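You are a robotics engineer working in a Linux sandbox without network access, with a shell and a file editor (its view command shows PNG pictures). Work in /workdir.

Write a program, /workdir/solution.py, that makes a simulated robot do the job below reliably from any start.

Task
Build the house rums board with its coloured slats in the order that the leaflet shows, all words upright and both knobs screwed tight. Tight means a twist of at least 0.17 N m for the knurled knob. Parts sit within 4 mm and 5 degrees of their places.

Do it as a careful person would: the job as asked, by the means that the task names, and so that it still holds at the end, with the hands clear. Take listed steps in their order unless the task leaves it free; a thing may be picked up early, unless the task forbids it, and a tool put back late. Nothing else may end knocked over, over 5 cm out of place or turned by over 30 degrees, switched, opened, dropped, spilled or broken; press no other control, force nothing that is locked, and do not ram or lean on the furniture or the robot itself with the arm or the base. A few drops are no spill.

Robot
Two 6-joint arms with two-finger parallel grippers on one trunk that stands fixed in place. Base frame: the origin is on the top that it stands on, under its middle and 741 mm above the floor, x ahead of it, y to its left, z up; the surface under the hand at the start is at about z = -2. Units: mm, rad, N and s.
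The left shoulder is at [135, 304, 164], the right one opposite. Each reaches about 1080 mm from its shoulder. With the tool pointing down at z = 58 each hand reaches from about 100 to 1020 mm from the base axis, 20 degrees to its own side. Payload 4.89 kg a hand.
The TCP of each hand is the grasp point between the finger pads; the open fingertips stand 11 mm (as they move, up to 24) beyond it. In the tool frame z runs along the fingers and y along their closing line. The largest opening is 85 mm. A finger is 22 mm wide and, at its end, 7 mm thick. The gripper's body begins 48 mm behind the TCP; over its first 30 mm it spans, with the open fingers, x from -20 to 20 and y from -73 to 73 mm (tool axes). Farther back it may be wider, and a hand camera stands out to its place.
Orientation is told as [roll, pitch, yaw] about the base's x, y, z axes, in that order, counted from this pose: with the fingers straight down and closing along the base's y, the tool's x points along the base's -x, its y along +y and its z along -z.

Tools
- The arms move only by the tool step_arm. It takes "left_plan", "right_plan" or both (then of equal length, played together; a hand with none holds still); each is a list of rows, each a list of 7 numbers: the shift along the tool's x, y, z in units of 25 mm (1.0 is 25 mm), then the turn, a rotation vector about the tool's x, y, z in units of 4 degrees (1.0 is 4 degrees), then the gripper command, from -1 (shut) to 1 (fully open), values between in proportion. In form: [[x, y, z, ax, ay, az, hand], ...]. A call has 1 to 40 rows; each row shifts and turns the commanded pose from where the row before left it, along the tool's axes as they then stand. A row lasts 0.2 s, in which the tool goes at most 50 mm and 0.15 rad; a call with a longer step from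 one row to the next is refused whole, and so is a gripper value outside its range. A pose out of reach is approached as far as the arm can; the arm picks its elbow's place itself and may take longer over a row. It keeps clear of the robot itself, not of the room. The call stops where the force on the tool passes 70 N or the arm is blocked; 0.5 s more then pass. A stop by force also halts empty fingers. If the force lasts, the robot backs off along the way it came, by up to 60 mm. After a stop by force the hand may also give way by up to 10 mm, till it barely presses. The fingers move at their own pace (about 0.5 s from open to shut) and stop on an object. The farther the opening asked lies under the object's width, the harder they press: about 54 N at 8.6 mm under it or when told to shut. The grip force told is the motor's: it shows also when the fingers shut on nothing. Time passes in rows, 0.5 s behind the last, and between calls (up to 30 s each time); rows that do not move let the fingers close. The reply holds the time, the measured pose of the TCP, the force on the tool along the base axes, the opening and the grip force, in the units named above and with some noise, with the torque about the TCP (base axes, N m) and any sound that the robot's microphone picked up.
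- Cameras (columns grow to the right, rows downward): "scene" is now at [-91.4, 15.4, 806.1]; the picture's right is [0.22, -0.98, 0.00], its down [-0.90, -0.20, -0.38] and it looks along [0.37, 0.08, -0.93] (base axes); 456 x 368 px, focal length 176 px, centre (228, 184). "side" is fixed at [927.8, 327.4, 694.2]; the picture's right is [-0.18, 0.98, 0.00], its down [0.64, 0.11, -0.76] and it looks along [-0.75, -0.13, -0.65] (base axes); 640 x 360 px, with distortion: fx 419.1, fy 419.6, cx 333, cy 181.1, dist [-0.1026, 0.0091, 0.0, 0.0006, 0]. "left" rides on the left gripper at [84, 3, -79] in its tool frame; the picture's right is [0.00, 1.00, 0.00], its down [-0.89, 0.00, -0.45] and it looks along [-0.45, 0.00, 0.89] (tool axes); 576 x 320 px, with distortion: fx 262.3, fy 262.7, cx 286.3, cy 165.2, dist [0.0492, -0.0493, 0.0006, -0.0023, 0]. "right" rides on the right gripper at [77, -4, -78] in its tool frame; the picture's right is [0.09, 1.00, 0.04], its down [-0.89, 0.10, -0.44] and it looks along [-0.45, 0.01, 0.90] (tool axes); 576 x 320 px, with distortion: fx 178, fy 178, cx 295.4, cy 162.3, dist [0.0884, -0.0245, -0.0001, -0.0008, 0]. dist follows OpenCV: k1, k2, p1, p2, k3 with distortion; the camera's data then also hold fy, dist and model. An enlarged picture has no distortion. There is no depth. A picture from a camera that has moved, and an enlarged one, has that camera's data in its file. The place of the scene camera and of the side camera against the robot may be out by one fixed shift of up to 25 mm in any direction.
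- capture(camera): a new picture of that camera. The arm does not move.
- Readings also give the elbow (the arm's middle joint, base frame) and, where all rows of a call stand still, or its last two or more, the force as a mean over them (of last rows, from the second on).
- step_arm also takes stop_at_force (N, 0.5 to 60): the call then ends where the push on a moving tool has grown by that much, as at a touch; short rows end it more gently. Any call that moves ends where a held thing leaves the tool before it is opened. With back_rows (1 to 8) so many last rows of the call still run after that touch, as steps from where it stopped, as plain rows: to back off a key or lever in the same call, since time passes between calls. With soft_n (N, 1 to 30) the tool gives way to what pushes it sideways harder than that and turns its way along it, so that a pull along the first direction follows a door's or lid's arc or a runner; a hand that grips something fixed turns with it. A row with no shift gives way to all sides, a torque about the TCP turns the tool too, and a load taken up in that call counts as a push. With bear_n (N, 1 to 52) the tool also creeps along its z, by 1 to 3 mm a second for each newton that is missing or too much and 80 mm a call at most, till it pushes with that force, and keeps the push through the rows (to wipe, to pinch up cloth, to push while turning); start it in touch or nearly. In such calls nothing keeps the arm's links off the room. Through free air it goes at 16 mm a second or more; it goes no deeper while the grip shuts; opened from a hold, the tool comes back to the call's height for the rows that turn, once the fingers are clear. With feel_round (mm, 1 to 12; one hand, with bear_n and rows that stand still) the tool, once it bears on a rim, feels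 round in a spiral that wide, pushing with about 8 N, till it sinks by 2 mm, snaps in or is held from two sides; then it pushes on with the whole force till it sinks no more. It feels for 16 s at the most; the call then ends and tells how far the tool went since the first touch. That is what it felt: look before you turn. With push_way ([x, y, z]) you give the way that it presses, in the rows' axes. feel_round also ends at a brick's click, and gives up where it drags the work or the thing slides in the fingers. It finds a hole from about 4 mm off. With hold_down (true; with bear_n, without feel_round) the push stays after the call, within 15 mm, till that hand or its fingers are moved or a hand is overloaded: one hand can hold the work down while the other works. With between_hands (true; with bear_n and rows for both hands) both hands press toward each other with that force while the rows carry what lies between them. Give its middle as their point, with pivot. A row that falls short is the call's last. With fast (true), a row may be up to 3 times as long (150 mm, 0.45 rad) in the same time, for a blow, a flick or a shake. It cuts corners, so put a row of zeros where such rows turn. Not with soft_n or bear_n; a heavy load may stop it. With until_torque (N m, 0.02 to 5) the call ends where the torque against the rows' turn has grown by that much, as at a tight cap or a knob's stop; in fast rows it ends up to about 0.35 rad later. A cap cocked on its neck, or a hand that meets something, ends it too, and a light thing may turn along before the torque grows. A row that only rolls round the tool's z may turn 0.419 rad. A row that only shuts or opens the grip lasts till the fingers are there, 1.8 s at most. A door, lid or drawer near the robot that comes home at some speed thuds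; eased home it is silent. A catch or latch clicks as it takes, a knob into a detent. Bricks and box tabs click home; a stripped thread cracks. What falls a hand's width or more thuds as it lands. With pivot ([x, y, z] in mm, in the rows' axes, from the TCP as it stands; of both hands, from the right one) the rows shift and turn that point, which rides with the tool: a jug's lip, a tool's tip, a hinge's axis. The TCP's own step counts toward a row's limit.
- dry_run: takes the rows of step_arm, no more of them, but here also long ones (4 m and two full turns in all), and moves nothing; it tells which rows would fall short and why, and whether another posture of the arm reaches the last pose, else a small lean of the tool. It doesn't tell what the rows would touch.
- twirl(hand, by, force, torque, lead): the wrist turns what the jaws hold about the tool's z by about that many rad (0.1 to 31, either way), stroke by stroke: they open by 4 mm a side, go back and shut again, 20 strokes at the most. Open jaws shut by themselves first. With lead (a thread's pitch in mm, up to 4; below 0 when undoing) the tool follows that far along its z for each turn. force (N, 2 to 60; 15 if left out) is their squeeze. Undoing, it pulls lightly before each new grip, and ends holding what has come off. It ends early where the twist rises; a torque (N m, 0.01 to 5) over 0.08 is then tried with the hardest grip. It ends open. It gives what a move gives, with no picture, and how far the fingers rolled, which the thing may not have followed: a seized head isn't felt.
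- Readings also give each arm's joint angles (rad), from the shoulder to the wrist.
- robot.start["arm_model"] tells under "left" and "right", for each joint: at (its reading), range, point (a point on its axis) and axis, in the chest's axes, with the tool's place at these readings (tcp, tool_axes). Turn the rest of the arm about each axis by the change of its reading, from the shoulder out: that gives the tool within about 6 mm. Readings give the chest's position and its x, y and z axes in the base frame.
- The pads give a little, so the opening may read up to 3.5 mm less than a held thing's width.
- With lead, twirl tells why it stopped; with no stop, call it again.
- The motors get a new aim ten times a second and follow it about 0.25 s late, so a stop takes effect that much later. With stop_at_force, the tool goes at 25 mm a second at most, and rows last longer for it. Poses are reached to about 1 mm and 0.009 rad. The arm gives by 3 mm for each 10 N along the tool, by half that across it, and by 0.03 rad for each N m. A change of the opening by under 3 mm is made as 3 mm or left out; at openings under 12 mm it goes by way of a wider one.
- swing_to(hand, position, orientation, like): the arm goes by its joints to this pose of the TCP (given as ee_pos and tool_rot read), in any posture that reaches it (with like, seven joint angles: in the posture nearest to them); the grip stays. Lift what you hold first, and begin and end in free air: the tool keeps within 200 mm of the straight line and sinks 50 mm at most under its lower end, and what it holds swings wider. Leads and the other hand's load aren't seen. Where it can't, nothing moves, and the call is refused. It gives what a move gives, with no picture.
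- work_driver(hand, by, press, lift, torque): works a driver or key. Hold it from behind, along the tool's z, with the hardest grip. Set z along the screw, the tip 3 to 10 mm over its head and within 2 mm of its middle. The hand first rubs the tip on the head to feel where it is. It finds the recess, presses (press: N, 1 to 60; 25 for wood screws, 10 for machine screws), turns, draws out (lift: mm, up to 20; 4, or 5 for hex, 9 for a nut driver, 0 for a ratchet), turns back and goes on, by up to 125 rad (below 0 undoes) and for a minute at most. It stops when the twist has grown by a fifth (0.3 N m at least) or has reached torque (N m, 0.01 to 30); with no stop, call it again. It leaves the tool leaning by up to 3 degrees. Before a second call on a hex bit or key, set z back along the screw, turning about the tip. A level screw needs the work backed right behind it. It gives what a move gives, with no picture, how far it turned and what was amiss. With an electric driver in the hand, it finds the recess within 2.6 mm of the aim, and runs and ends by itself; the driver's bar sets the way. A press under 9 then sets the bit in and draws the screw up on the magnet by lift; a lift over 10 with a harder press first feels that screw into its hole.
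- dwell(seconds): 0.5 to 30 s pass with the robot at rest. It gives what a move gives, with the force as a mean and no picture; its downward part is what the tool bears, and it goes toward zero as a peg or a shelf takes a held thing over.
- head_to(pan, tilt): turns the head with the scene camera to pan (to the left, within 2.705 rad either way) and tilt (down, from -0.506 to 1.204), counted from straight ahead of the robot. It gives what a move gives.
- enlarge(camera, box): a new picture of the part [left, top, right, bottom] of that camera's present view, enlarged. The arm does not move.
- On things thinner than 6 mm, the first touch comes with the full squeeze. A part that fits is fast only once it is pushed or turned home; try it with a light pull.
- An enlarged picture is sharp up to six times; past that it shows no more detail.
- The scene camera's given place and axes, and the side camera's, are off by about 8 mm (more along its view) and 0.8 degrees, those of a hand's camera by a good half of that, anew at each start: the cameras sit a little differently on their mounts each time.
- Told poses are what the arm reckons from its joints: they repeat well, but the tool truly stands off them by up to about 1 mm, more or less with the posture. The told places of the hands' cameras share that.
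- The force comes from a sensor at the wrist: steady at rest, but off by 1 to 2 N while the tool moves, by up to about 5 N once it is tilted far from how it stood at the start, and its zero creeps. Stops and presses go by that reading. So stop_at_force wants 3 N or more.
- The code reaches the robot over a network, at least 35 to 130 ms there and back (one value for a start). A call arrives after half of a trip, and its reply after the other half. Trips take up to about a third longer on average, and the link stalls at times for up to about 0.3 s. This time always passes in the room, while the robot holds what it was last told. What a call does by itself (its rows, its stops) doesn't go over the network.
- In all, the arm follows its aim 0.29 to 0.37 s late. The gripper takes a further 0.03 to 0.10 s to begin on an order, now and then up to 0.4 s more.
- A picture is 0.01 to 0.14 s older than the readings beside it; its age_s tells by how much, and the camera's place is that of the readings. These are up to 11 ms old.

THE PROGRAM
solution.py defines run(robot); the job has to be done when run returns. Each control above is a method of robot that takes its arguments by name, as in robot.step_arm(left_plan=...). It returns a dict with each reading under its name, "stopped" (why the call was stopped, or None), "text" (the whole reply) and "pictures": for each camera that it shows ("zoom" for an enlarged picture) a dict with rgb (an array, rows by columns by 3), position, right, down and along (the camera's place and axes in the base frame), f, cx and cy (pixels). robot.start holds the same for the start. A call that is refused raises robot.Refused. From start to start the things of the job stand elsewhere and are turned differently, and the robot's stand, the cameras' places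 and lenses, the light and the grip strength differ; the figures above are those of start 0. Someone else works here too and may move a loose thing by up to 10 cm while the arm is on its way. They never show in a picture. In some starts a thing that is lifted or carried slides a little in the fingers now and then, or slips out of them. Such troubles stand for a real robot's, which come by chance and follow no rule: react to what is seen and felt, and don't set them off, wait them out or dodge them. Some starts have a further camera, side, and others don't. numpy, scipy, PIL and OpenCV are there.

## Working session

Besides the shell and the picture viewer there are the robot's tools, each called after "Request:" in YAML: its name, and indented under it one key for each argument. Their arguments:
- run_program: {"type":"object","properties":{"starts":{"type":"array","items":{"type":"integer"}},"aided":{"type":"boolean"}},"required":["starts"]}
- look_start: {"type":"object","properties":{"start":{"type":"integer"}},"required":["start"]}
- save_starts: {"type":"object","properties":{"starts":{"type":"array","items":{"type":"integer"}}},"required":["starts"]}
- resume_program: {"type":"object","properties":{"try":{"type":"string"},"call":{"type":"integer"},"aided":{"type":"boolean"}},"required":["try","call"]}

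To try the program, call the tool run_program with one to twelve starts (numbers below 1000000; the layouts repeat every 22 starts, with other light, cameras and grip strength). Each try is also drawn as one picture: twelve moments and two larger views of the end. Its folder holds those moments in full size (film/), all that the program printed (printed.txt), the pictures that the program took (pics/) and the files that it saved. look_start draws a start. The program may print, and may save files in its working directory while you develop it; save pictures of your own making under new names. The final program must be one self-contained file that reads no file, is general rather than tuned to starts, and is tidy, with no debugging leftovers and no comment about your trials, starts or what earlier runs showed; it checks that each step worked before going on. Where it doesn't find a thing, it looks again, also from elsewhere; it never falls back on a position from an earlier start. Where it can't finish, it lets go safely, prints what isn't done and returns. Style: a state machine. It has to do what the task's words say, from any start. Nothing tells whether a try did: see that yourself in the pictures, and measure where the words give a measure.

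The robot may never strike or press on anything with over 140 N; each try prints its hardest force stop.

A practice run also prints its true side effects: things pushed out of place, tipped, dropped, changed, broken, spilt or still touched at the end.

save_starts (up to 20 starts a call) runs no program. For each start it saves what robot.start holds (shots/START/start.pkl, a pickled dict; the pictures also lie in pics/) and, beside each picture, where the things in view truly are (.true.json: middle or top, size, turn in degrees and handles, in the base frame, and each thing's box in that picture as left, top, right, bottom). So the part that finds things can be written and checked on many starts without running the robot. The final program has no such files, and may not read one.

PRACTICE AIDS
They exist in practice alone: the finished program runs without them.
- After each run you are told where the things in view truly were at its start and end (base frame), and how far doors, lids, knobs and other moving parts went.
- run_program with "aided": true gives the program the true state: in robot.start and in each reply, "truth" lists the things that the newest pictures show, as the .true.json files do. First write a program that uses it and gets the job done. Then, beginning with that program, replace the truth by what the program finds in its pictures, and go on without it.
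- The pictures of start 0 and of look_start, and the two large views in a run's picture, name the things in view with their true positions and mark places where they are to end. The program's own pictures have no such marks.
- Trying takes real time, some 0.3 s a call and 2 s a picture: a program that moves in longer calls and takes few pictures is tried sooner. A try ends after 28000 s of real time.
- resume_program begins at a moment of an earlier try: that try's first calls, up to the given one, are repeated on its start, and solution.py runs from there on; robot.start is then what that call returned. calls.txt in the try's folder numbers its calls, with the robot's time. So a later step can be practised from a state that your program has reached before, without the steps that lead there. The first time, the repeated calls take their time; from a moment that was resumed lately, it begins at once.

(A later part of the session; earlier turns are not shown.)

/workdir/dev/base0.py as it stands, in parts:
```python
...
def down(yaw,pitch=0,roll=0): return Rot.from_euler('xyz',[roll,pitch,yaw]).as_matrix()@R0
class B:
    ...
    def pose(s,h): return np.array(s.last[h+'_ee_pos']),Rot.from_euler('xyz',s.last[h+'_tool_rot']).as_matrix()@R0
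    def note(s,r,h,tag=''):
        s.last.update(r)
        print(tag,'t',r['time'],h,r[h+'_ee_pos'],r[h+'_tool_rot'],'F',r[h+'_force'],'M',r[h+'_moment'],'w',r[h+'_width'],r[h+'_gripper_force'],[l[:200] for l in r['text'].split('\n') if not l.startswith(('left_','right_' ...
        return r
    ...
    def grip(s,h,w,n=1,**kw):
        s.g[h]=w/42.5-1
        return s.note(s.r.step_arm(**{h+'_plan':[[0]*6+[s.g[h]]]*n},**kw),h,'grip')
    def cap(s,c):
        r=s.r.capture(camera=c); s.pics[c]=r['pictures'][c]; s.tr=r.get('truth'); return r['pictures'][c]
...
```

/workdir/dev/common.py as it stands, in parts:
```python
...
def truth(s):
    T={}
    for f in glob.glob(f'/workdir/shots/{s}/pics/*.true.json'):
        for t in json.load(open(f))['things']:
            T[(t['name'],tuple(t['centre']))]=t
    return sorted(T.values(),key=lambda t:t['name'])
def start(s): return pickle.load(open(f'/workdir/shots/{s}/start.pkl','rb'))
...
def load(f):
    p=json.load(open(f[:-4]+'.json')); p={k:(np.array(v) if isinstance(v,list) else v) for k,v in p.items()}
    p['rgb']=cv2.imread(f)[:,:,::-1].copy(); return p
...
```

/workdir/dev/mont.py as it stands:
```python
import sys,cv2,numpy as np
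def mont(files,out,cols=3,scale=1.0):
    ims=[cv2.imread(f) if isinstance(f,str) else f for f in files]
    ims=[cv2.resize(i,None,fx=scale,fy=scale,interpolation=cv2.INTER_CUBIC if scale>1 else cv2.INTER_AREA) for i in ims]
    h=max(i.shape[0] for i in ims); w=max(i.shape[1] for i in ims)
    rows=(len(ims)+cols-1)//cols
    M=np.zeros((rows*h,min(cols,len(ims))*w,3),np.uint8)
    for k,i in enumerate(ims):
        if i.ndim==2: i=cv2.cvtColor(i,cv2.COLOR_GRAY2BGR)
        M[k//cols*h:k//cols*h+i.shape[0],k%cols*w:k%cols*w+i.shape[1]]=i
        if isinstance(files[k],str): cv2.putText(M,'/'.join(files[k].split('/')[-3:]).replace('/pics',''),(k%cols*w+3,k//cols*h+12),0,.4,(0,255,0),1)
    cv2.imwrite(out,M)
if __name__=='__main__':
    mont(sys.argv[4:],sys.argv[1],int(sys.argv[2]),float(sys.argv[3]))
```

View /workdir/dev/m.png

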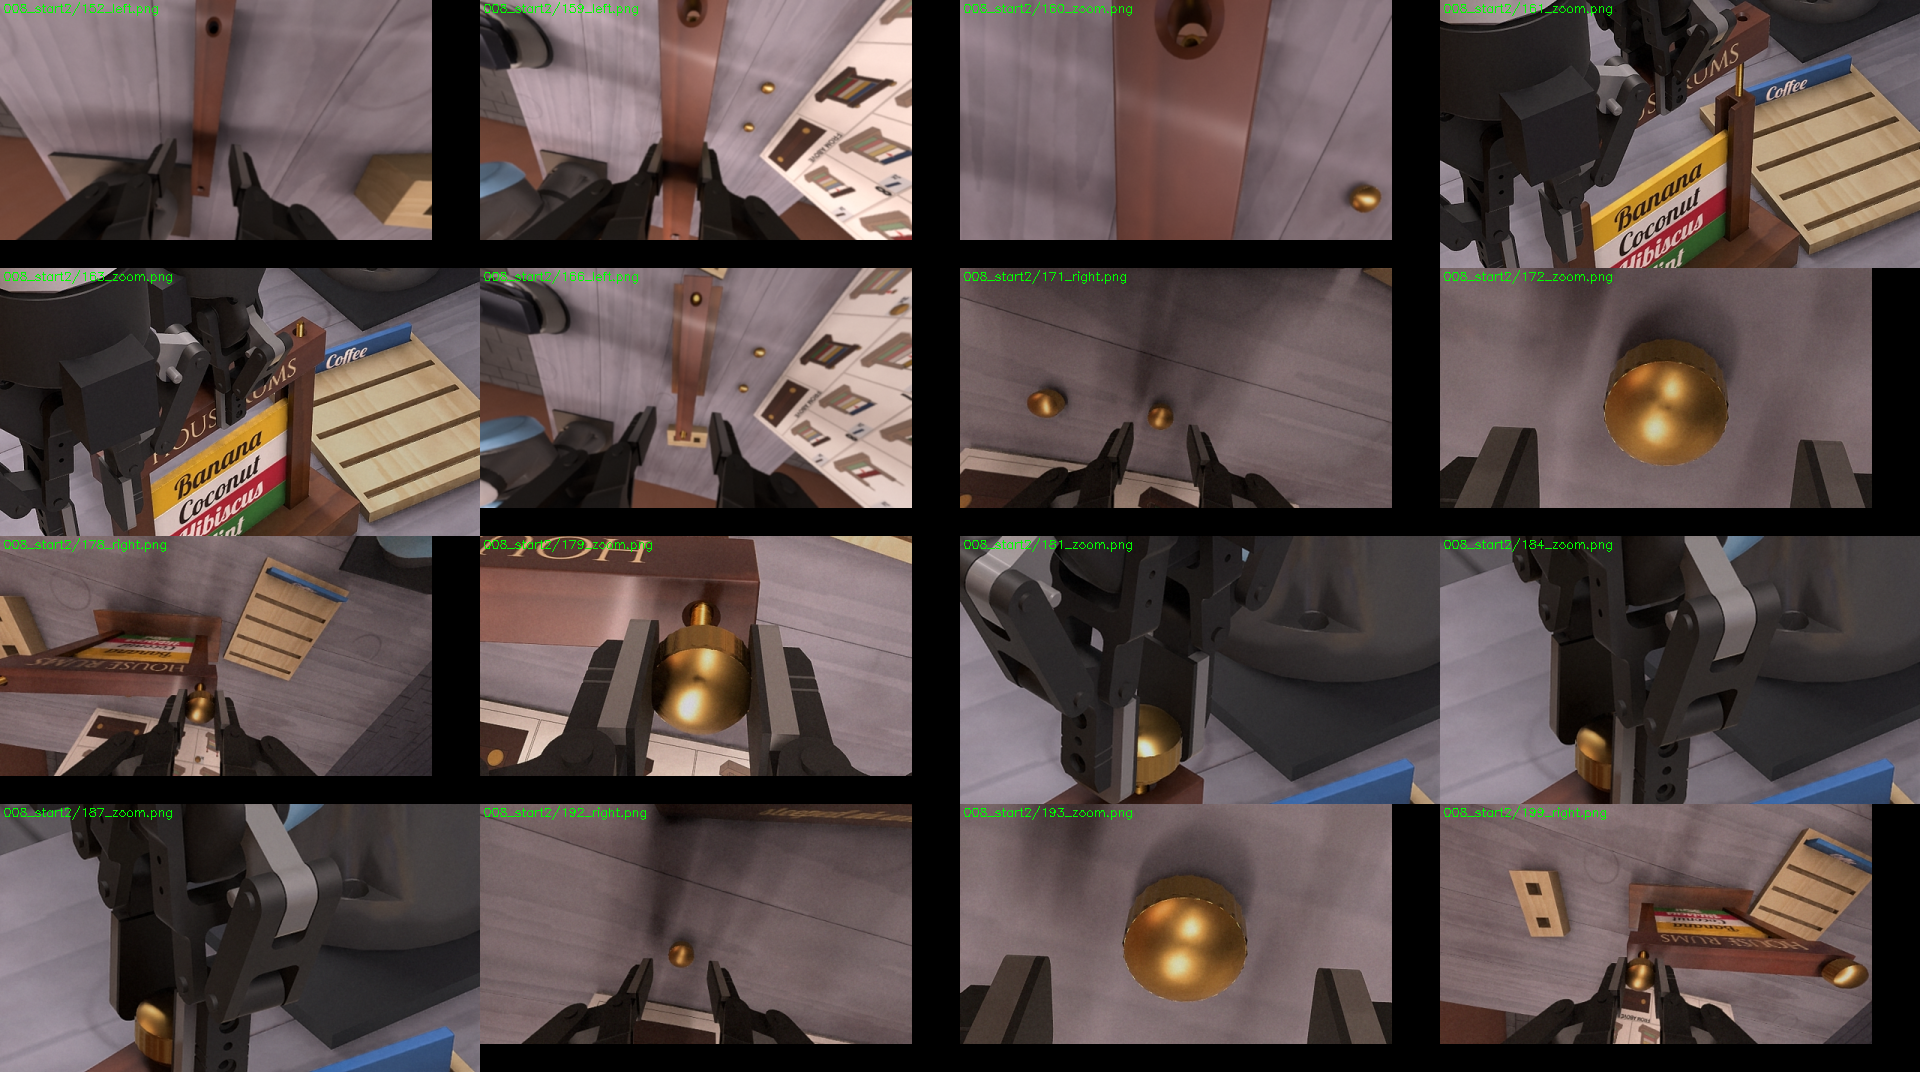

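```bash
cd /workdir; tail -7 runs/008_start2/calls.txt; sed -n 2p runs/008_start2/printed.txt | cut -c130-400; cat dev/base0.py - > solution.py <<'E'
Z=np.array([0,0,1.])
def run(robot):
    b=B(robot); h='right'
    for tq in(.25,.25,.25,.4,.6,1.0):
        r=b.note(robot.twirl(hand=h,by=20,lead=1.0,torque=tq),h,'twirl %s'%tq)
        print({k:v for k,v in r.items() if not k.startswith(('left','right','chest','text','truth','head'))})
        print([(t['yaw'],t['foot_top_z']) for t in r['truth'] if 'knob' in t['name'] or 'foot' in t['name']])
E
```

```text
170 459.7 s twirl
171 459.8 s enlarge
172 520.9 s twirl
173 521.0 s enlarge
174 522.1 s step_arm
175 526.3 s step_arm
176 526.4 s capture
5 0.0 ['right hand out of reach, approached as far as the arm can: row 13 (row 13: the arm would meet the other arm; short by 5.0 mm and 0.017 rad)']
```

Request:
resume_program:
  try: "008_start2"
  call: 173
  aided: true

```text
start 2: the program ran to its end; ended at 612 s after 6 calls; force stops 0; side effects: the hand isn't clear of board rail; picture: runs/009_start2/film.png
truly, at the start (base frame, mm): board foot middle [364.0, 14.0, 13.0], turned -79.0 degrees; grooved post middle [399.0, -293.0, 111.0], turned 104.0 degrees; grooved post middle [468.0, -276.0, 111.0], turned 102.0 degrees; mint slat middle [374.0, 248.0, 14.0], turned 84.0 degrees; hibiscus slat middle [246.0, 261.0, 14.0], turned 84.0 degrees; coconut slat middle [289.0, 257.0, 14.0], turned 84.0 degrees; banana slat middle [332.0, 253.0, 14.0], turned -96.0 degrees; coffee slat middle [203.0, 265.0, 14.0], turned -96.0 degrees; title rail middle [170.0, -246.0, 7.0], turned -89.0 degrees; knurled knob middle [529.0, 48.0, 2.0], turned -67.0 degrees; knurled knob middle [539.0, -55.0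, 2.0], turned 23.0 degrees; leaflet middle [704.0, 57.0, 115.0], turned -91.0 degrees; post block middle [433.0, -285.0, 10.0], turned -76.0 degrees; slat block middle [289.0, 257.0, 0.0], turned -96.0 degrees
truly, at the end (base frame, mm): board foot middle [429.0, -182.0, 13.0], turned 120.0 degrees; grooved post middle [387.0, -110.0, 111.0], turned -60.0 degrees; grooved post middle [471.0, -254.0, 111.0], turned 120.0 degrees; mint slat middle [428.0, -182.0, 48.0], turned -60.0 degrees; hibiscus slat middle [429.0, -182.0, 77.0], turned -60.0 degrees; coconut slat middle [429.0, -182.0, 107.0], turned -60.0 degrees; banana slat middle [429.0, -183.0, 136.0], turned 120.0 degrees; coffee slat middle [203.0, 265.0, 14.0], turned -96.0 degrees; title rail middle [430.0, -182.0, 197.0], turned 120.0 degrees; knurled knob middle [473.0, -257.0, 221.0], turned 27.0 degrees; knurled knob middle [385.0, -107.0, 220.0], turned -60.0 degrees; post block middle [375.0, -328.0, 10.0], turned -68.0 degrees; leaflet middle [704.0, 57.0, 115.0], turned -91.0 degrees; slat block middle [289.0, 256.0, 0.0], turned -96.0 degrees
.2, -70.9, 236.6] [0.012, -0.005, -0.316] F [0.2, -0.5, -0.9] M [0.09, 0.05, -0.01] w 35.6 0.0 ['fingers rolled: 2.234', 'strokes: 3', 'stopped: the twist at the wrist rose to the torque asked for']
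{'stopped': 'the twist at the wrist rose to the torque asked for', 'time': 544.9, 'fingers rolled': 2.234, 'strokes': 3, 'pictures': {}}
[(-77.0, [-7.0, 34.0]), (-170.0, [212.0, 230.0]), (116.0, [211.0, 230.0])]
twirl 0.25 t 556.4 right [380.3, -71.2, 236.7] [0.009, -0.003, -0.382] F [0.6, -0.5, -0.9] M [0.07, 0.13, -0.01] w 35.6 0.1 ['fingers rolled: 0.017', 'strokes: 2', 'stopped: the twist at the wrist rose to the torque asked for']
{'stopped': 'the twist at the wrist rose to the torque asked for', 'time': 556.4, 'fingers rolled': 0.017, 'strokes': 2, 'pictures': {}}
[(-81.0, [-7.0, 34.0]), (-174.0, [212.0, 230.0]), (112.0, [211.0, 230.0])]
twirl 0.25 t 568.3 right [380.2, -71.3, 236.7] [0.005, -0.002, -0.449] F [0.2, -0.9, -0.6] M [0.14, 0.04, -0.01] w 35.6 0.0 ['fingers rolled: 0.017', 'strokes: 2', 'stopped: the twist at the wrist rose to the torque asked for']
{'stopped': 'the twist at the wrist rose to the torque asked for', 'time': 568.3, 'fingers rolled': 0.017, 'strokes': 2, 'pictures': {}}
[(-80.0, [-7.0, 34.0]), (-173.0, [212.0, 230.0]), (108.0, [211.0, 230.0])]
twirl 0.4 t 581.2 right [380.0, -71.3, 236.7] [0.0, 0.002, -0.813] F [0.3, -0.9, -0.7] M [0.14, 0.07, 0.0] w 35.6 0.0 ['fingers rolled: 0.105', 'strokes: 2', 'stopped: the twist at the wrist rose to the torque asked for']
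{'stopped': 'the twist at the wrist rose to the torque asked for', 'time': 581.2, 'fingers rolled': 0.105, 'strokes': 2, 'pictures': {}}
[(-96.0, [-7.0, 34.0]), (171.0, [212.0, 230.0]), (90.0, [211.0, 230.0])]
twirl 0.6 t 610.0 right [381.0, -70.0, 235.3] [0.001, 0.002, -0.471] F [0.3, -0.6, -0.6] M [0.1, 0.06, 0.0] w 0.0 42.7 ['fingers rolled: 3.526', 'strokes: 2', 'stopped: the grip shut on nothing']
{'stopped': 'the grip shut on nothing', 'time': 610.0, 'fingers rolled': 3.526, 'strokes': 2, 'pictures': {}}
[(120.0, [-7.0, 34.0]), (27.0, [212.0, 230.0]), (-60.0, [211.0, 230.0])]
twirl 1.0 t 612.3 right [381.0, -70.0, 235.3] [0.001, 0.002, -0.471] F [0.4, -0.7, -0.6] M [0.1, 0.08, 0.01] w 0.0 43.3 ['fingers rolled: 0.0', 'strokes: 0', 'stopped: the jaws are shut, and hold nothing']
{'stopped': 'the jaws are shut, and hold nothing', 'time': 612.3, 'fingers rolled': 0.0, 'strokes': 0, 'pictures': {}}
[(120.0, [-7.0, 34.0]), (27.0, [212.0, 230.0]), (-60.0, [211.0, 230.0])]
```

```bash
cd /workdir
cat dev/base0.py - > solution.py <<'E'
Z=np.array([0,0,1.])
def cyl(b,h):
    sg=1 if h=='right' else -1; p,R=b.pose(h); d=p[:2]-[60,-420*sg]; r=np.sqrt(d@d-134**2)
    phi=np.arctan2(d[1],d[0])-sg*np.arctan2(134,r); tw=(b.last[h+'_tool_rot'][2]-phi+np.pi)%(2*np.pi)-np.pi
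    return np.array([phi,r,p[2],tw])
def uncyl(h,c):
    sg=1 if h=='right' else -1; u=np.array([np.cos(c[0]),np.sin(c[0]),0]); v=np.cross(Z,u)
    return np.array([60,-420*sg,c[2]])+c[1]*u+sg*134*v, down(c[0]+c[3])
def cgo(b,h,c):
    c0=cyl(b,h); c=np.array(c,float); n=int(max(abs(c-c0)/[.07,40,40,.07]))+1
    p,R=b.pose(h); rows=[]
    for i in range(n):
        p2,R2=uncyl(h,c0+(c-c0)*(i+1)/n); rows.append([*map(float,R.T@(p2-p)/25),*map(float,Rot.from_matrix(R.T@R2).as_rotvec(degrees=True)/4),1.]); p,R=p2,R2
    b.note(b.r.step_arm(**{h+'_plan':rows},fast=True),h); print(b.last[h+'_joint angles'])
def run(robot):
    b=B(robot)
    for h,sg in(('left',-1),('right',1)):
        c=cyl(b,h); cgo(b,h,[c[0],c[1],420,c[3]]); cgo(b,h,[c[0],190,660,0]); cgo(b,h,[sg*1.9,190,660,0])
    robot.head_to(pan=0,tilt=1.15); b.cap('scene'); b.cap('side')
    h='right'
    cgo(b,h,[1,190,660,0]); cgo(b,h,[1,650,380,0])
    def dry(ps):
        p,R=b.pose(h); rows=[]
        for p2,R2 in ps:
            rows.append([*map(float,R.T@(p2-p)/25),*map(float,Rot.from_matrix(R.T@R2).as_rotvec(degrees=True)/4),-.5]); p,R=p2,R2
        t=time.time(); print(robot.dry_run(**{h+'_plan':rows})['text'],round(time.time()-t,1))
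    b.grip(h,22)
    for yaw in(88,-92):
        for lean in(0,5,10,15):
            c=np.array([179,406,32.]); R=Rot.from_rotvec([0,np.radians(lean),0]).as_matrix()@down(np.radians(yaw)); print(yaw,lean,end=' ')
            dry([(c+Z*150,R),(c,R)])
    p,R=b.pose(h)
    for row in [[.3/25,0,0,0,0,0]]*8+[[-.3/25,0,0,0,0,0]]*8+[[0,0,0,.03,0,0]]*6+[[0,0,0,-.03,0,0]]*6+[[0,0,.2,0,0,0]]*5:
        r=robot.step_arm(right_plan=[row+[-.5]]); b.last.update(r); p2,R2=b.pose(h); print((R.T@(p2-p)).round(1),(Rot.from_matrix(R.T@R2).as_rotvec()*1000).round(),end='; ')
E
```

```text
(no output)
```

Request:
run_program:
  starts: [1]
  aided: true

```text
start 1: the program crashed; ended at 7 s after 3 calls; force stops 0; side effects: none; picture: runs/010_start1/film.png
truly, at the start (base frame, mm): board foot middle [309.0, 111.0, 12.0], turned 75.0 degrees; grooved post middle [245.0, -95.0, 108.0], turned 72.0 degrees; grooved post middle [311.0, -116.0, 108.0], turned 75.0 degrees; mint slat middle [222.0, 405.0, 13.0], turned 88.0 degrees; hibiscus slat middle [306.0, 402.0, 13.0], turned -92.0 degrees; coffee slat middle [264.0, 404.0, 13.0], turned 88.0 degrees; banana slat middle [179.0, 406.0, 13.0], turned 88.0 degrees; coconut slat middle [348.0, 401.0, 13.0], turned -92.0 degrees; title rail middle [110.0, 65.0, 6.0], turned 81.0 degrees; knurled knob middle [81.0, -204.0, 1.0], turned -178.0 degrees; knurled knob middle [285.0, -273.0, 1.0], turned 55.0 degrees; leaflet middle [553.0, 75.0, 115.0], turned -98.0 degrees; post block middle [278.0, -105.0, 9.0], turned -108.0 degrees
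truly, at the end (base frame, mm): board foot middle [309.0, 111.0, 12.0], turned 75.0 degrees; grooved post middle [245.0, -95.0, 108.0], turned 72.0 degrees; grooved post middle [311.0, -116.0, 108.0], turned 75.0 degrees; mint slat middle [222.0, 405.0, 13.0], turned 88.0 degrees; hibiscus slat middle [306.0, 402.0, 13.0], turned -92.0 degrees; coffee slat middle [264.0, 404.0, 13.0], turned 88.0 degrees; banana slat middle [179.0, 406.0, 13.0], turned 88.0 degrees; coconut slat middle [348.0, 401.0, 13.0], turned -92.0 degrees; title rail middle [110.0, 65.0, 6.0], turned 81.0 degrees; knurled knob middle [81.0, -204.0, 1.0], turned -178.0 degrees; knurled knob middle [285.0, -273.0, 1.0], turned 55.0 degrees; leaflet middle [553.0, 75.0, 115.0], turned -98.0 degrees; post block middle [278.0, -105.0, 9.0], turned -108.0 degrees
 t 1.3 left [196.9, 778.1, 419.4] [0.0, 0.0, 0.0] F [-0.4, -0.3, -0.5] M [0.04, -0.05, 0.0] w 85.2 0.1 []
[-1.562, -0.291, 0.0, 1.63, 1.339, 1.571, -1.562]
 t 6.7 left [195.0, 609.2, 661.3] [-0.005, 0.002, 1.568] F [-0.1, 0.2, -0.1] M [-0.03, -0.01, 0.01] w 85.2 0.0 []
[-1.571, -0.284, 0.0, 0.848, 0.56, 1.566, -0.005]
Traceback (most recent call last):
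  File "solution.py", line 54, in run
    c=cyl(b,h); cgo(b,h,[c[0],c[1],420,c[3]]); cgo(b,h,[c[0],190,660,0]); cgo(b,h,[sg*1.9,190,660,0])
                                                                          ~~~^^^^^^^^^^^^^^^^^^^^^^^^
  File "solution.py", line 50, in cgo
    b.note(b.r.step_arm(**{h+'_plan':rows},fast=True),h); print(b.last[h+'_joint angles'])
           ~~~~~~~~~~~~^^^^^^^^^^^^^^^^^^^^^^^^^^^^^^
Refused: the rows must be a list of 1 to 40 entries
```

```bash
cd /workdir; python3 - <<'E'
s=open('solution.py').read()
s=s.replace("    b.note(b.r.step_arm(**{h+'_plan':rows},fast=True),h); print(b.last[h+'_joint angles'])","    for k in range(0,n,40): b.note(b.r.step_arm(**{h+'_plan':rows[k:k+40]}),h)\n    print(b.last[h+'_joint angles'])").replace("[.07,40,40,.07]","[.1,30,30,.1]")
open('solution.py','w').write(s)
E
```

```text
(no output)
```

Request:
run_program:
  starts: [1]
  aided: true

```text
start 1: the program ran to its end; ended at 63 s after 53 calls; force stops 0; side effects: none; picture: runs/011_start1/film.png
truly, at the start (base frame, mm): board foot middle [309.0, 111.0, 12.0], turned 75.0 degrees; grooved post middle [245.0, -95.0, 108.0], turned 72.0 degrees; grooved post middle [311.0, -116.0, 108.0], turned 75.0 degrees; mint slat middle [222.0, 405.0, 13.0], turned 88.0 degrees; hibiscus slat middle [306.0, 402.0, 13.0], turned -92.0 degrees; coffee slat middle [264.0, 404.0, 13.0], turned 88.0 degrees; banana slat middle [179.0, 406.0, 13.0], turned 88.0 degrees; coconut slat middle [348.0, 401.0, 13.0], turned -92.0 degrees; title rail middle [110.0, 65.0, 6.0], turned 81.0 degrees; knurled knob middle [81.0, -204.0, 1.0], turned -178.0 degrees; knurled knob middle [285.0, -273.0, 1.0], turned 55.0 degrees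; leaflet middle [553.0, 75.0, 115.0], turned -98.0 degrees; post block middle [278.0, -105.0, 9.0], turned -108.0 degrees
truly, at the end (base frame, mm): board foot middle [309.0, 111.0, 12.0], turned 75.0 degrees; grooved post middle [245.0, -95.0, 108.0], turned 72.0 degrees; grooved post middle [311.0, -116.0, 108.0], turned 75.0 degrees; mint slat middle [222.0, 405.0, 13.0], turned 88.0 degrees; hibiscus slat middle [306.0, 402.0, 13.0], turned -92.0 degrees; coffee slat middle [264.0, 404.0, 13.0], turned 88.0 degrees; banana slat middle [179.0, 406.0, 13.0], turned 88.0 degrees; coconut slat middle [348.0, 401.0, 13.0], turned -92.0 degrees; title rail middle [110.0, 65.0, 6.0], turned 81.0 degrees; knurled knob middle [81.0, -204.0, 1.0], turned -178.0 degrees; knurled knob middle [285.0, -273.0, 1.0], turned 55.0 degrees; leaflet middle [553.0, 75.0, 115.0], turned -98.0 degrees; slat block middle [264.0, 404.0, -1.0], turned -92.0 degrees
5.2 0.0 []
[1.0, 0.4, 0.0, 1.0, 1.4, 1.569, 0.002]
grip t 31.6 right [298.9, 200.6, 379.8] [0.002, -0.002, 0.998] F [-0.1, -0.3, -0.6] M [0.05, -0.01, 0.0] w 21.9 0.1 []
88 0 right hand would fall short: row 2 (row 2: the arm would meet the other arm; short by 124.0 mm and 0.0 rad; no clear posture reaches the last pose from here) 0.2
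88 5 right hand would fall short: row 2 (row 2: the arm would meet the other arm; short by 108.0 mm and 0.0 rad; no clear posture reaches the last pose from here) 0.2
88 10 right hand would fall short: row 2 (row 2: the arm would meet the other arm; short by 94.0 mm and 0.0 rad; no clear posture reaches the last pose from here) 0.1
88 15 right hand would fall short: row 2 (row 2: the arm would meet the other arm; short by 70.0 mm and 0.0 rad; no clear posture reaches the last pose from here) 0.2
-92 0 right hand would fall short: row 2 (row 2: the arm would meet the other arm; short by 124.0 mm and 0.0 rad; no clear posture reaches the last pose from here) 0.2
-92 5 right hand would fall short: row 2 (row 2: the arm would meet the other arm; short by 108.0 mm and 0.0 rad; no clear posture reaches the last pose from here) 0.2
-92 10 right hand would fall short: row 2 (row 2: the arm would meet the other arm; short by 94.0 mm and 0.0 rad; no clear posture reaches the last pose from here) 0.2
-92 15 right hand would fall short: row 2 (row 2: the arm would meet the other arm; short by 71.0 mm and 0.0 rad; no clear posture reaches the last pose from here) 0.2
[0. 0. 0.] [0. 0. 0.]; [ 1.1  0.4 -0.6] [0. 0. 0.]; [ 0.9  0.3 -0.5] [0. 0. 0.]; [ 0.9  0.3 -0.6] [0. 0. 0.]; [ 1.8 -0.2 -0.8] [0. 0. 0.]; [ 2.4  0.5 -0.4] [0. 0. 0.]; [ 2.3  0.3 -0.3] [0. 0. 0.]; [ 2.3  0.3 -0.4] [0. 0. 0.]; [ 2.3  0.3 -0.4] [0. 0. 0.]; [ 2.3  0.3 -0.4] [0. 0. 0.]; [ 2.3  0.3 -0.4] [0. 0. 0.]; [ 2.3  0.3 -0.4] [0. 0. 0.]; [ 1.3  0.9 -0.6] [0. 0. 0.]; [ 0.8  0.1 -0.5] [0. 0. 0.]; [ 0.8  0.1 -0.5] [0. 0. 0.]; [ 0.8  0.1 -0.5] [0. 0. 0.]; [ 0.8  0.1 -0.5] [0. 0. 0.]; [ 0.8  0.1 -0.5] [0. 0. 0.]; [ 0.8  0.1 -0.5] [0. 0. 0.]; [ 0.7  0.2 -0.3] [11.  2. -0.]; [ 0.7  0.2 -0.5] [ 9.  2. -0.]; [ 0.7  0.2 -0.4] [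 9.  2. -0.]; [ 0.7  0.2 -0.4] [ 9.  2. -0.]; [ 0.7  0.2 -0.4] [ 9.  2. -0.]; [ 0.7  0.2 -0.4] [ 9.  2. -0.]; [ 0.7  0.2 -0.4] [ 9.  2. -0.]; [ 0.7  0.1 -0.3] [ 2.  7. -1.]; [ 0.7  0.2 -0.4] [ 2.  7. -1.]; [0.8 0.2 4.8] [ 2.  7. -1.]; [-0.1  0.5  9.7] [ 2.  7. -1.]; [ 0.2  0.4 14.6] [ 2.  5. -1.]; [ 0.4  0.5 19.8] [ 2.  7. -1.]; [ 0.1  0.6 24.4] [ 2.  5. -1.];
```

```bash
cd /workdir; python3 - <<'E'
s=open('solution.py').read()
s=s[:s.index('def run(robot)')]
open('dev/base1.py','w').write(s)
s+='''
def run(robot):
    b=B(robot); h='right'
    def dry(ps):
        p,R=b.pose(h); rows=[]
        for p2,R2 in ps:
            rows.append([*map(float,R.T@(p2-p)/25),*map(float,Rot.from_matrix(R.T@R2).as_rotvec(degrees=True)/4),b.g[h]]); p,R=p2,R2
        return robot.dry_run(**{h+'_plan':rows})['text']
    U=lambda d:np.array([np.cos(np.radians(d)),np.sin(np.radians(d)),0])
    def limit(base,bear,yaw,z,lean=0,lo=60,hi=330):
        R=Rot.from_rotvec(np.radians(lean)*U(bear+90)).as_matrix()@down(np.radians(yaw)); base=np.array([*base,z])
        t=dry([(base+U(bear)*hi+Z*100,R),(base+U(bear)*hi,R),(base+U(bear)*lo,R)])
        if 'short by' not in t: return 'ok'
        return '%s %.0f %s'%(t.split('(')[1][4],lo+float(t.split('short by ')[1].split()[0]),t.split(':')[2].split(';')[0][-16:])
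    for w in (22,45):
      b.grip(h,w)
      for z in((32,175) if w==45 else (32,)):
        for bear in(0,-45,-90):
            print('far w',w,'z',z,'bear',bear,[limit((60,420),bear,bear+y,z) for y in(0,90,180)])
        for bear in(0,45,90):
            print('near w',w,'z',z,'bear',bear,[limit((60,-420),bear,bear+y,z) for y in(0,90,-90,-170)])
    b.grip(h,22)
    for lean in(5,10,15,20,30): print('lean',lean,limit((60,420),-7,88,32,lean),limit((60,-420),7,92,32,lean))
    for bear in(-90,-45,0,45,90):
        print('mast',bear,[limit((0,0),bear,y,20,0,10,200) for y in(0,90,170,-80)])
'''
open('solution.py','w').write(s)
E
grep -n dry runs/011_start1/calls.txt | head -2
```

```text
13:13 31.7 s dry_run
14:14 31.8 s dry_run
```

Request:
resume_program:
  try: "011_start1"
  call: 12

```text
start 1: the program ran to its end; ended at 42 s after 96 calls; force stops 0; side effects: none; picture: runs/012_start1/film.png
truly, at the start (base frame, mm): board foot middle [309.0, 111.0, 12.0], turned 75.0 degrees; grooved post middle [245.0, -95.0, 108.0], turned 72.0 degrees; grooved post middle [311.0, -116.0, 108.0], turned 75.0 degrees; mint slat middle [222.0, 405.0, 13.0], turned 88.0 degrees; hibiscus slat middle [306.0, 402.0, 13.0], turned -92.0 degrees; coffee slat middle [264.0, 404.0, 13.0], turned 88.0 degrees; banana slat middle [179.0, 406.0, 13.0], turned 88.0 degrees; coconut slat middle [348.0, 401.0, 13.0], turned -92.0 degrees; title rail middle [110.0, 65.0, 6.0], turned 81.0 degrees; knurled knob middle [81.0, -204.0, 1.0], turned -178.0 degrees; knurled knob middle [285.0, -273.0, 1.0], turned 55.0 degrees; leaflet middle [553.0, 75.0, 115.0], turned -98.0 degrees; post block middle [278.0, -105.0, 9.0], turned -108.0 degrees
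truly, at the end (base frame, mm): board foot middle [309.0, 111.0, 12.0], turned 75.0 degrees; grooved post middle [245.0, -95.0, 108.0], turned 72.0 degrees; grooved post middle [311.0, -116.0, 108.0], turned 75.0 degrees; mint slat middle [222.0, 405.0, 13.0], turned 88.0 degrees; hibiscus slat middle [306.0, 402.0, 13.0], turned -92.0 degrees; coffee slat middle [264.0, 404.0, 13.0], turned 88.0 degrees; banana slat middle [179.0, 406.0, 13.0], turned 88.0 degrees; coconut slat middle [348.0, 401.0, 13.0], turned -92.0 degrees; title rail middle [110.0, 65.0, 6.0], turned 81.0 degrees; knurled knob middle [81.0, -204.0, 1.0], turned -178.0 degrees; knurled knob middle [285.0, -273.0, 1.0], turned 55.0 degrees; leaflet middle [553.0, 75.0, 115.0], turned -98.0 degrees; slat block middle [264.0, 404.0, -1.0], turned -92.0 degrees
bot's body", "3 246 the robot's body", "3 246 the robot's body"]
grip t 35.4 right [298.9, 200.6, 380.7] [0.002, -0.002, 0.998] F [-0.4, 0.3, -0.6] M [-0.05, -0.06, 0.0] w 45.3 0.0 []
far w 45 z 32 bear 0 ['3 177 et the other arm', "3 164 the robot's body", "3 146 the robot's body"]
far w 45 z 32 bear -45 ['3 175 et the other arm', "3 163 the robot's body", '3 133 et the other arm']
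far w 45 z 32 bear -90 ['3 177 et the other arm', "3 158 the robot's body", '3 135 et the other arm']
near w 45 z 32 bear 0 ["3 244 the robot's body", "3 244 the robot's body", "3 244 the robot's body", '1 167 at the shoulder)']
near w 45 z 32 bear 45 ["3 246 the robot's body", "3 246 the robot's body", "3 246 the robot's body", '1 135 at the shoulder)']
near w 45 z 32 bear 90 ["3 247 the robot's body", "3 247 the robot's body", "3 247 the robot's body", "3 247 the robot's body"]
far w 45 z 175 bear 0 ['1 135 at the shoulder)', '1 134 at the shoulder)', '1 134 at the shoulder)']
far w 45 z 175 bear -45 ['3 99 et the other arm', '3 119 et the other arm', '3 88 et the other arm']
far w 45 z 175 bear -90 ['3 108 et the other arm', '3 126 et the other arm', '3 90 et the other arm']
near w 45 z 175 bear 0 ["3 203 the robot's body", "3 203 the robot's body", "3 203 the robot's body", '1 161 at the shoulder)']
near w 45 z 175 bear 45 ["3 182 the robot's body", "3 178 the robot's body", "3 178 the robot's body", '1 125 at the shoulder)']
near w 45 z 175 bear 90 ["3 184 the robot's body", "3 180 the robot's body", "3 180 the robot's body", "3 188 the robot's body"]
grip t 40.0 right [298.9, 200.6, 380.8] [0.002, -0.002, 0.998] F [-0.6, 0.0, -0.4] M [-0.01, -0.09, 0.0] w 21.9 0.1 []
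lean 5 3 150 the robot's body 3 217 the robot's body
lean 10 3 146 the robot's body 3 192 the robot's body
lean 15 3 142 the robot's body 3 168 the robot's body
lean 20 3 137 the robot's body 3 146 the robot's body
lean 30 1 68 at the shoulder) 3 129 the robot's body
mast -90 ["2 41 the robot's body", "2 41 the robot's body", "2 41 the robot's body", "2 41 the robot's body"]
mast -45 ["3 89 the robot's body", "3 87 the robot's body", "3 83 the robot's body", "3 81 the robot's body"]
mast 0 ["3 111 the robot's body", "3 99 the robot's body", "3 77 the robot's body", "3 101 the robot's body"]
mast 45 ["3 90 the robot's body", "3 92 the robot's body", "3 96 the robot's body", "3 98 the robot's body"]
mast 90 ["3 175 the robot's body", "3 175 the robot's body", "3 175 the robot's body", "3 175 the robot's body"]
```

```bash
cd /workdir; head -8 runs/012_start1/printed.txt | cut -c1-200; python3 dev/mont.py dev/m.png 2 1.4 $(ls runs/011_start1/pics/*.png | grep -v 000_ ); cd dev; python3 -c "
from common import *
for s in range(22):
    T=truth(s); o=[]
    for t in T:
        c=np.array(t['centre'][:2])
        if 'block' in t['name'] or 'leaf' in t['name']: continue
        for n,b,lim in(('L',(60,420),200),('R',(60,-420),200),('M',(0,0),190)):
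            d=c-b
            if np.hypot(*d)<lim: o.append('%s %s d%.0f b%.0f yaw%.0f'%(t['name'].split()[1],n,np.hypot(*d),np.degrees(np.arctan2(d[1],d[0])),t['yaw']))
    print(s,o)
"
```

```text
grip t 32.6 right [298.7, 200.7, 379.6] [0.002, -0.002, 0.998] F [-0.3, -0.2, -0.8] M [0.04, -0.05, 0.0] w 21.9 0.1 []
far w 22 z 32 bear 0 ['3 175 et the other arm', "3 157 the robot's body", "3 144 the robot's body"]
far w 22 z 32 bear -45 ['3 175 et the other arm', "3 156 the robot's body", '3 133 et the other arm']
far w 22 z 32 bear -90 ['3 177 et the other arm', "3 151 the robot's body", '3 135 et the other arm']
near w 22 z 32 bear 0 ["3 244 the robot's body", "3 244 the robot's body", "3 244 the robot's body", '1 167 at the shoulder)']
near w 22 z 32 bear 45 ["3 244 the robot's body", "3 244 the robot's body", "3 244 the robot's body", '1 134 at the shoulder)']
near w 22 z 32 bear 90 ["3 246 the robot's body", "3 246 the robot's body", "3 246 the robot's body", "3 246 the robot's body"]
grip t 35.4 right [298.9, 200.6, 380.7] [0.002, -0.002, 0.998] F [-0.4, 0.3, -0.6] M [-0.05, -0.06, 0.0] w 45.3 0.0 []
0 ['rail M d139 b76 yaw149']
1 ['slat L d120 b-7 yaw88', 'slat L d163 b-5 yaw88', 'rail M d128 b31 yaw81']
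2 []
3 []
4 ['rail M d151 b33 yaw62']
5 ['foot M d172 b8 yaw-93', 'slat L d190 b-42 yaw97', 'knob R d162 b19 yaw69']
6 ['slat L d168 b-17 yaw-85', 'rail M d161 b59 yaw146']
7 ['post R d174 b37 yaw83']
8 []
9 ['slat L d184 b-79 yaw-99', 'knob R d187 b71 yaw-10', 'slat L d174 b-92 yaw81', 'rail M d167 b2 yaw-46']
10 ['rail M d184 b-60 yaw-124']
11 ['slat L d181 b-70 yaw-74', 'slat L d189 b-57 yaw106', 'slat L d183 b-84 yaw106', 'rail M d179 b-28 yaw161']
12 ['rail M d142 b12 yaw80']
13 ['slat L d164 b-1 yaw71', 'knob M d166 b20 yaw99', 'slat L d122 b5 yaw71']
14 []
15 []
16 ['knob R d187 b73 yaw-31']
17 ['slat L d195 b-17 yaw-100', 'knob M d160 b-32 yaw-61', 'rail M d142 b50 yaw-83']
18 ['knob R d199 b87 yaw-80']
19 ['knob R d191 b73 yaw21', 'knob R d139 b1 yaw-12']
20 ['knob M d91 b6 yaw127', 'rail M d173 b89 yaw71']
21 ['knob M d153 b7 yaw-96']
```

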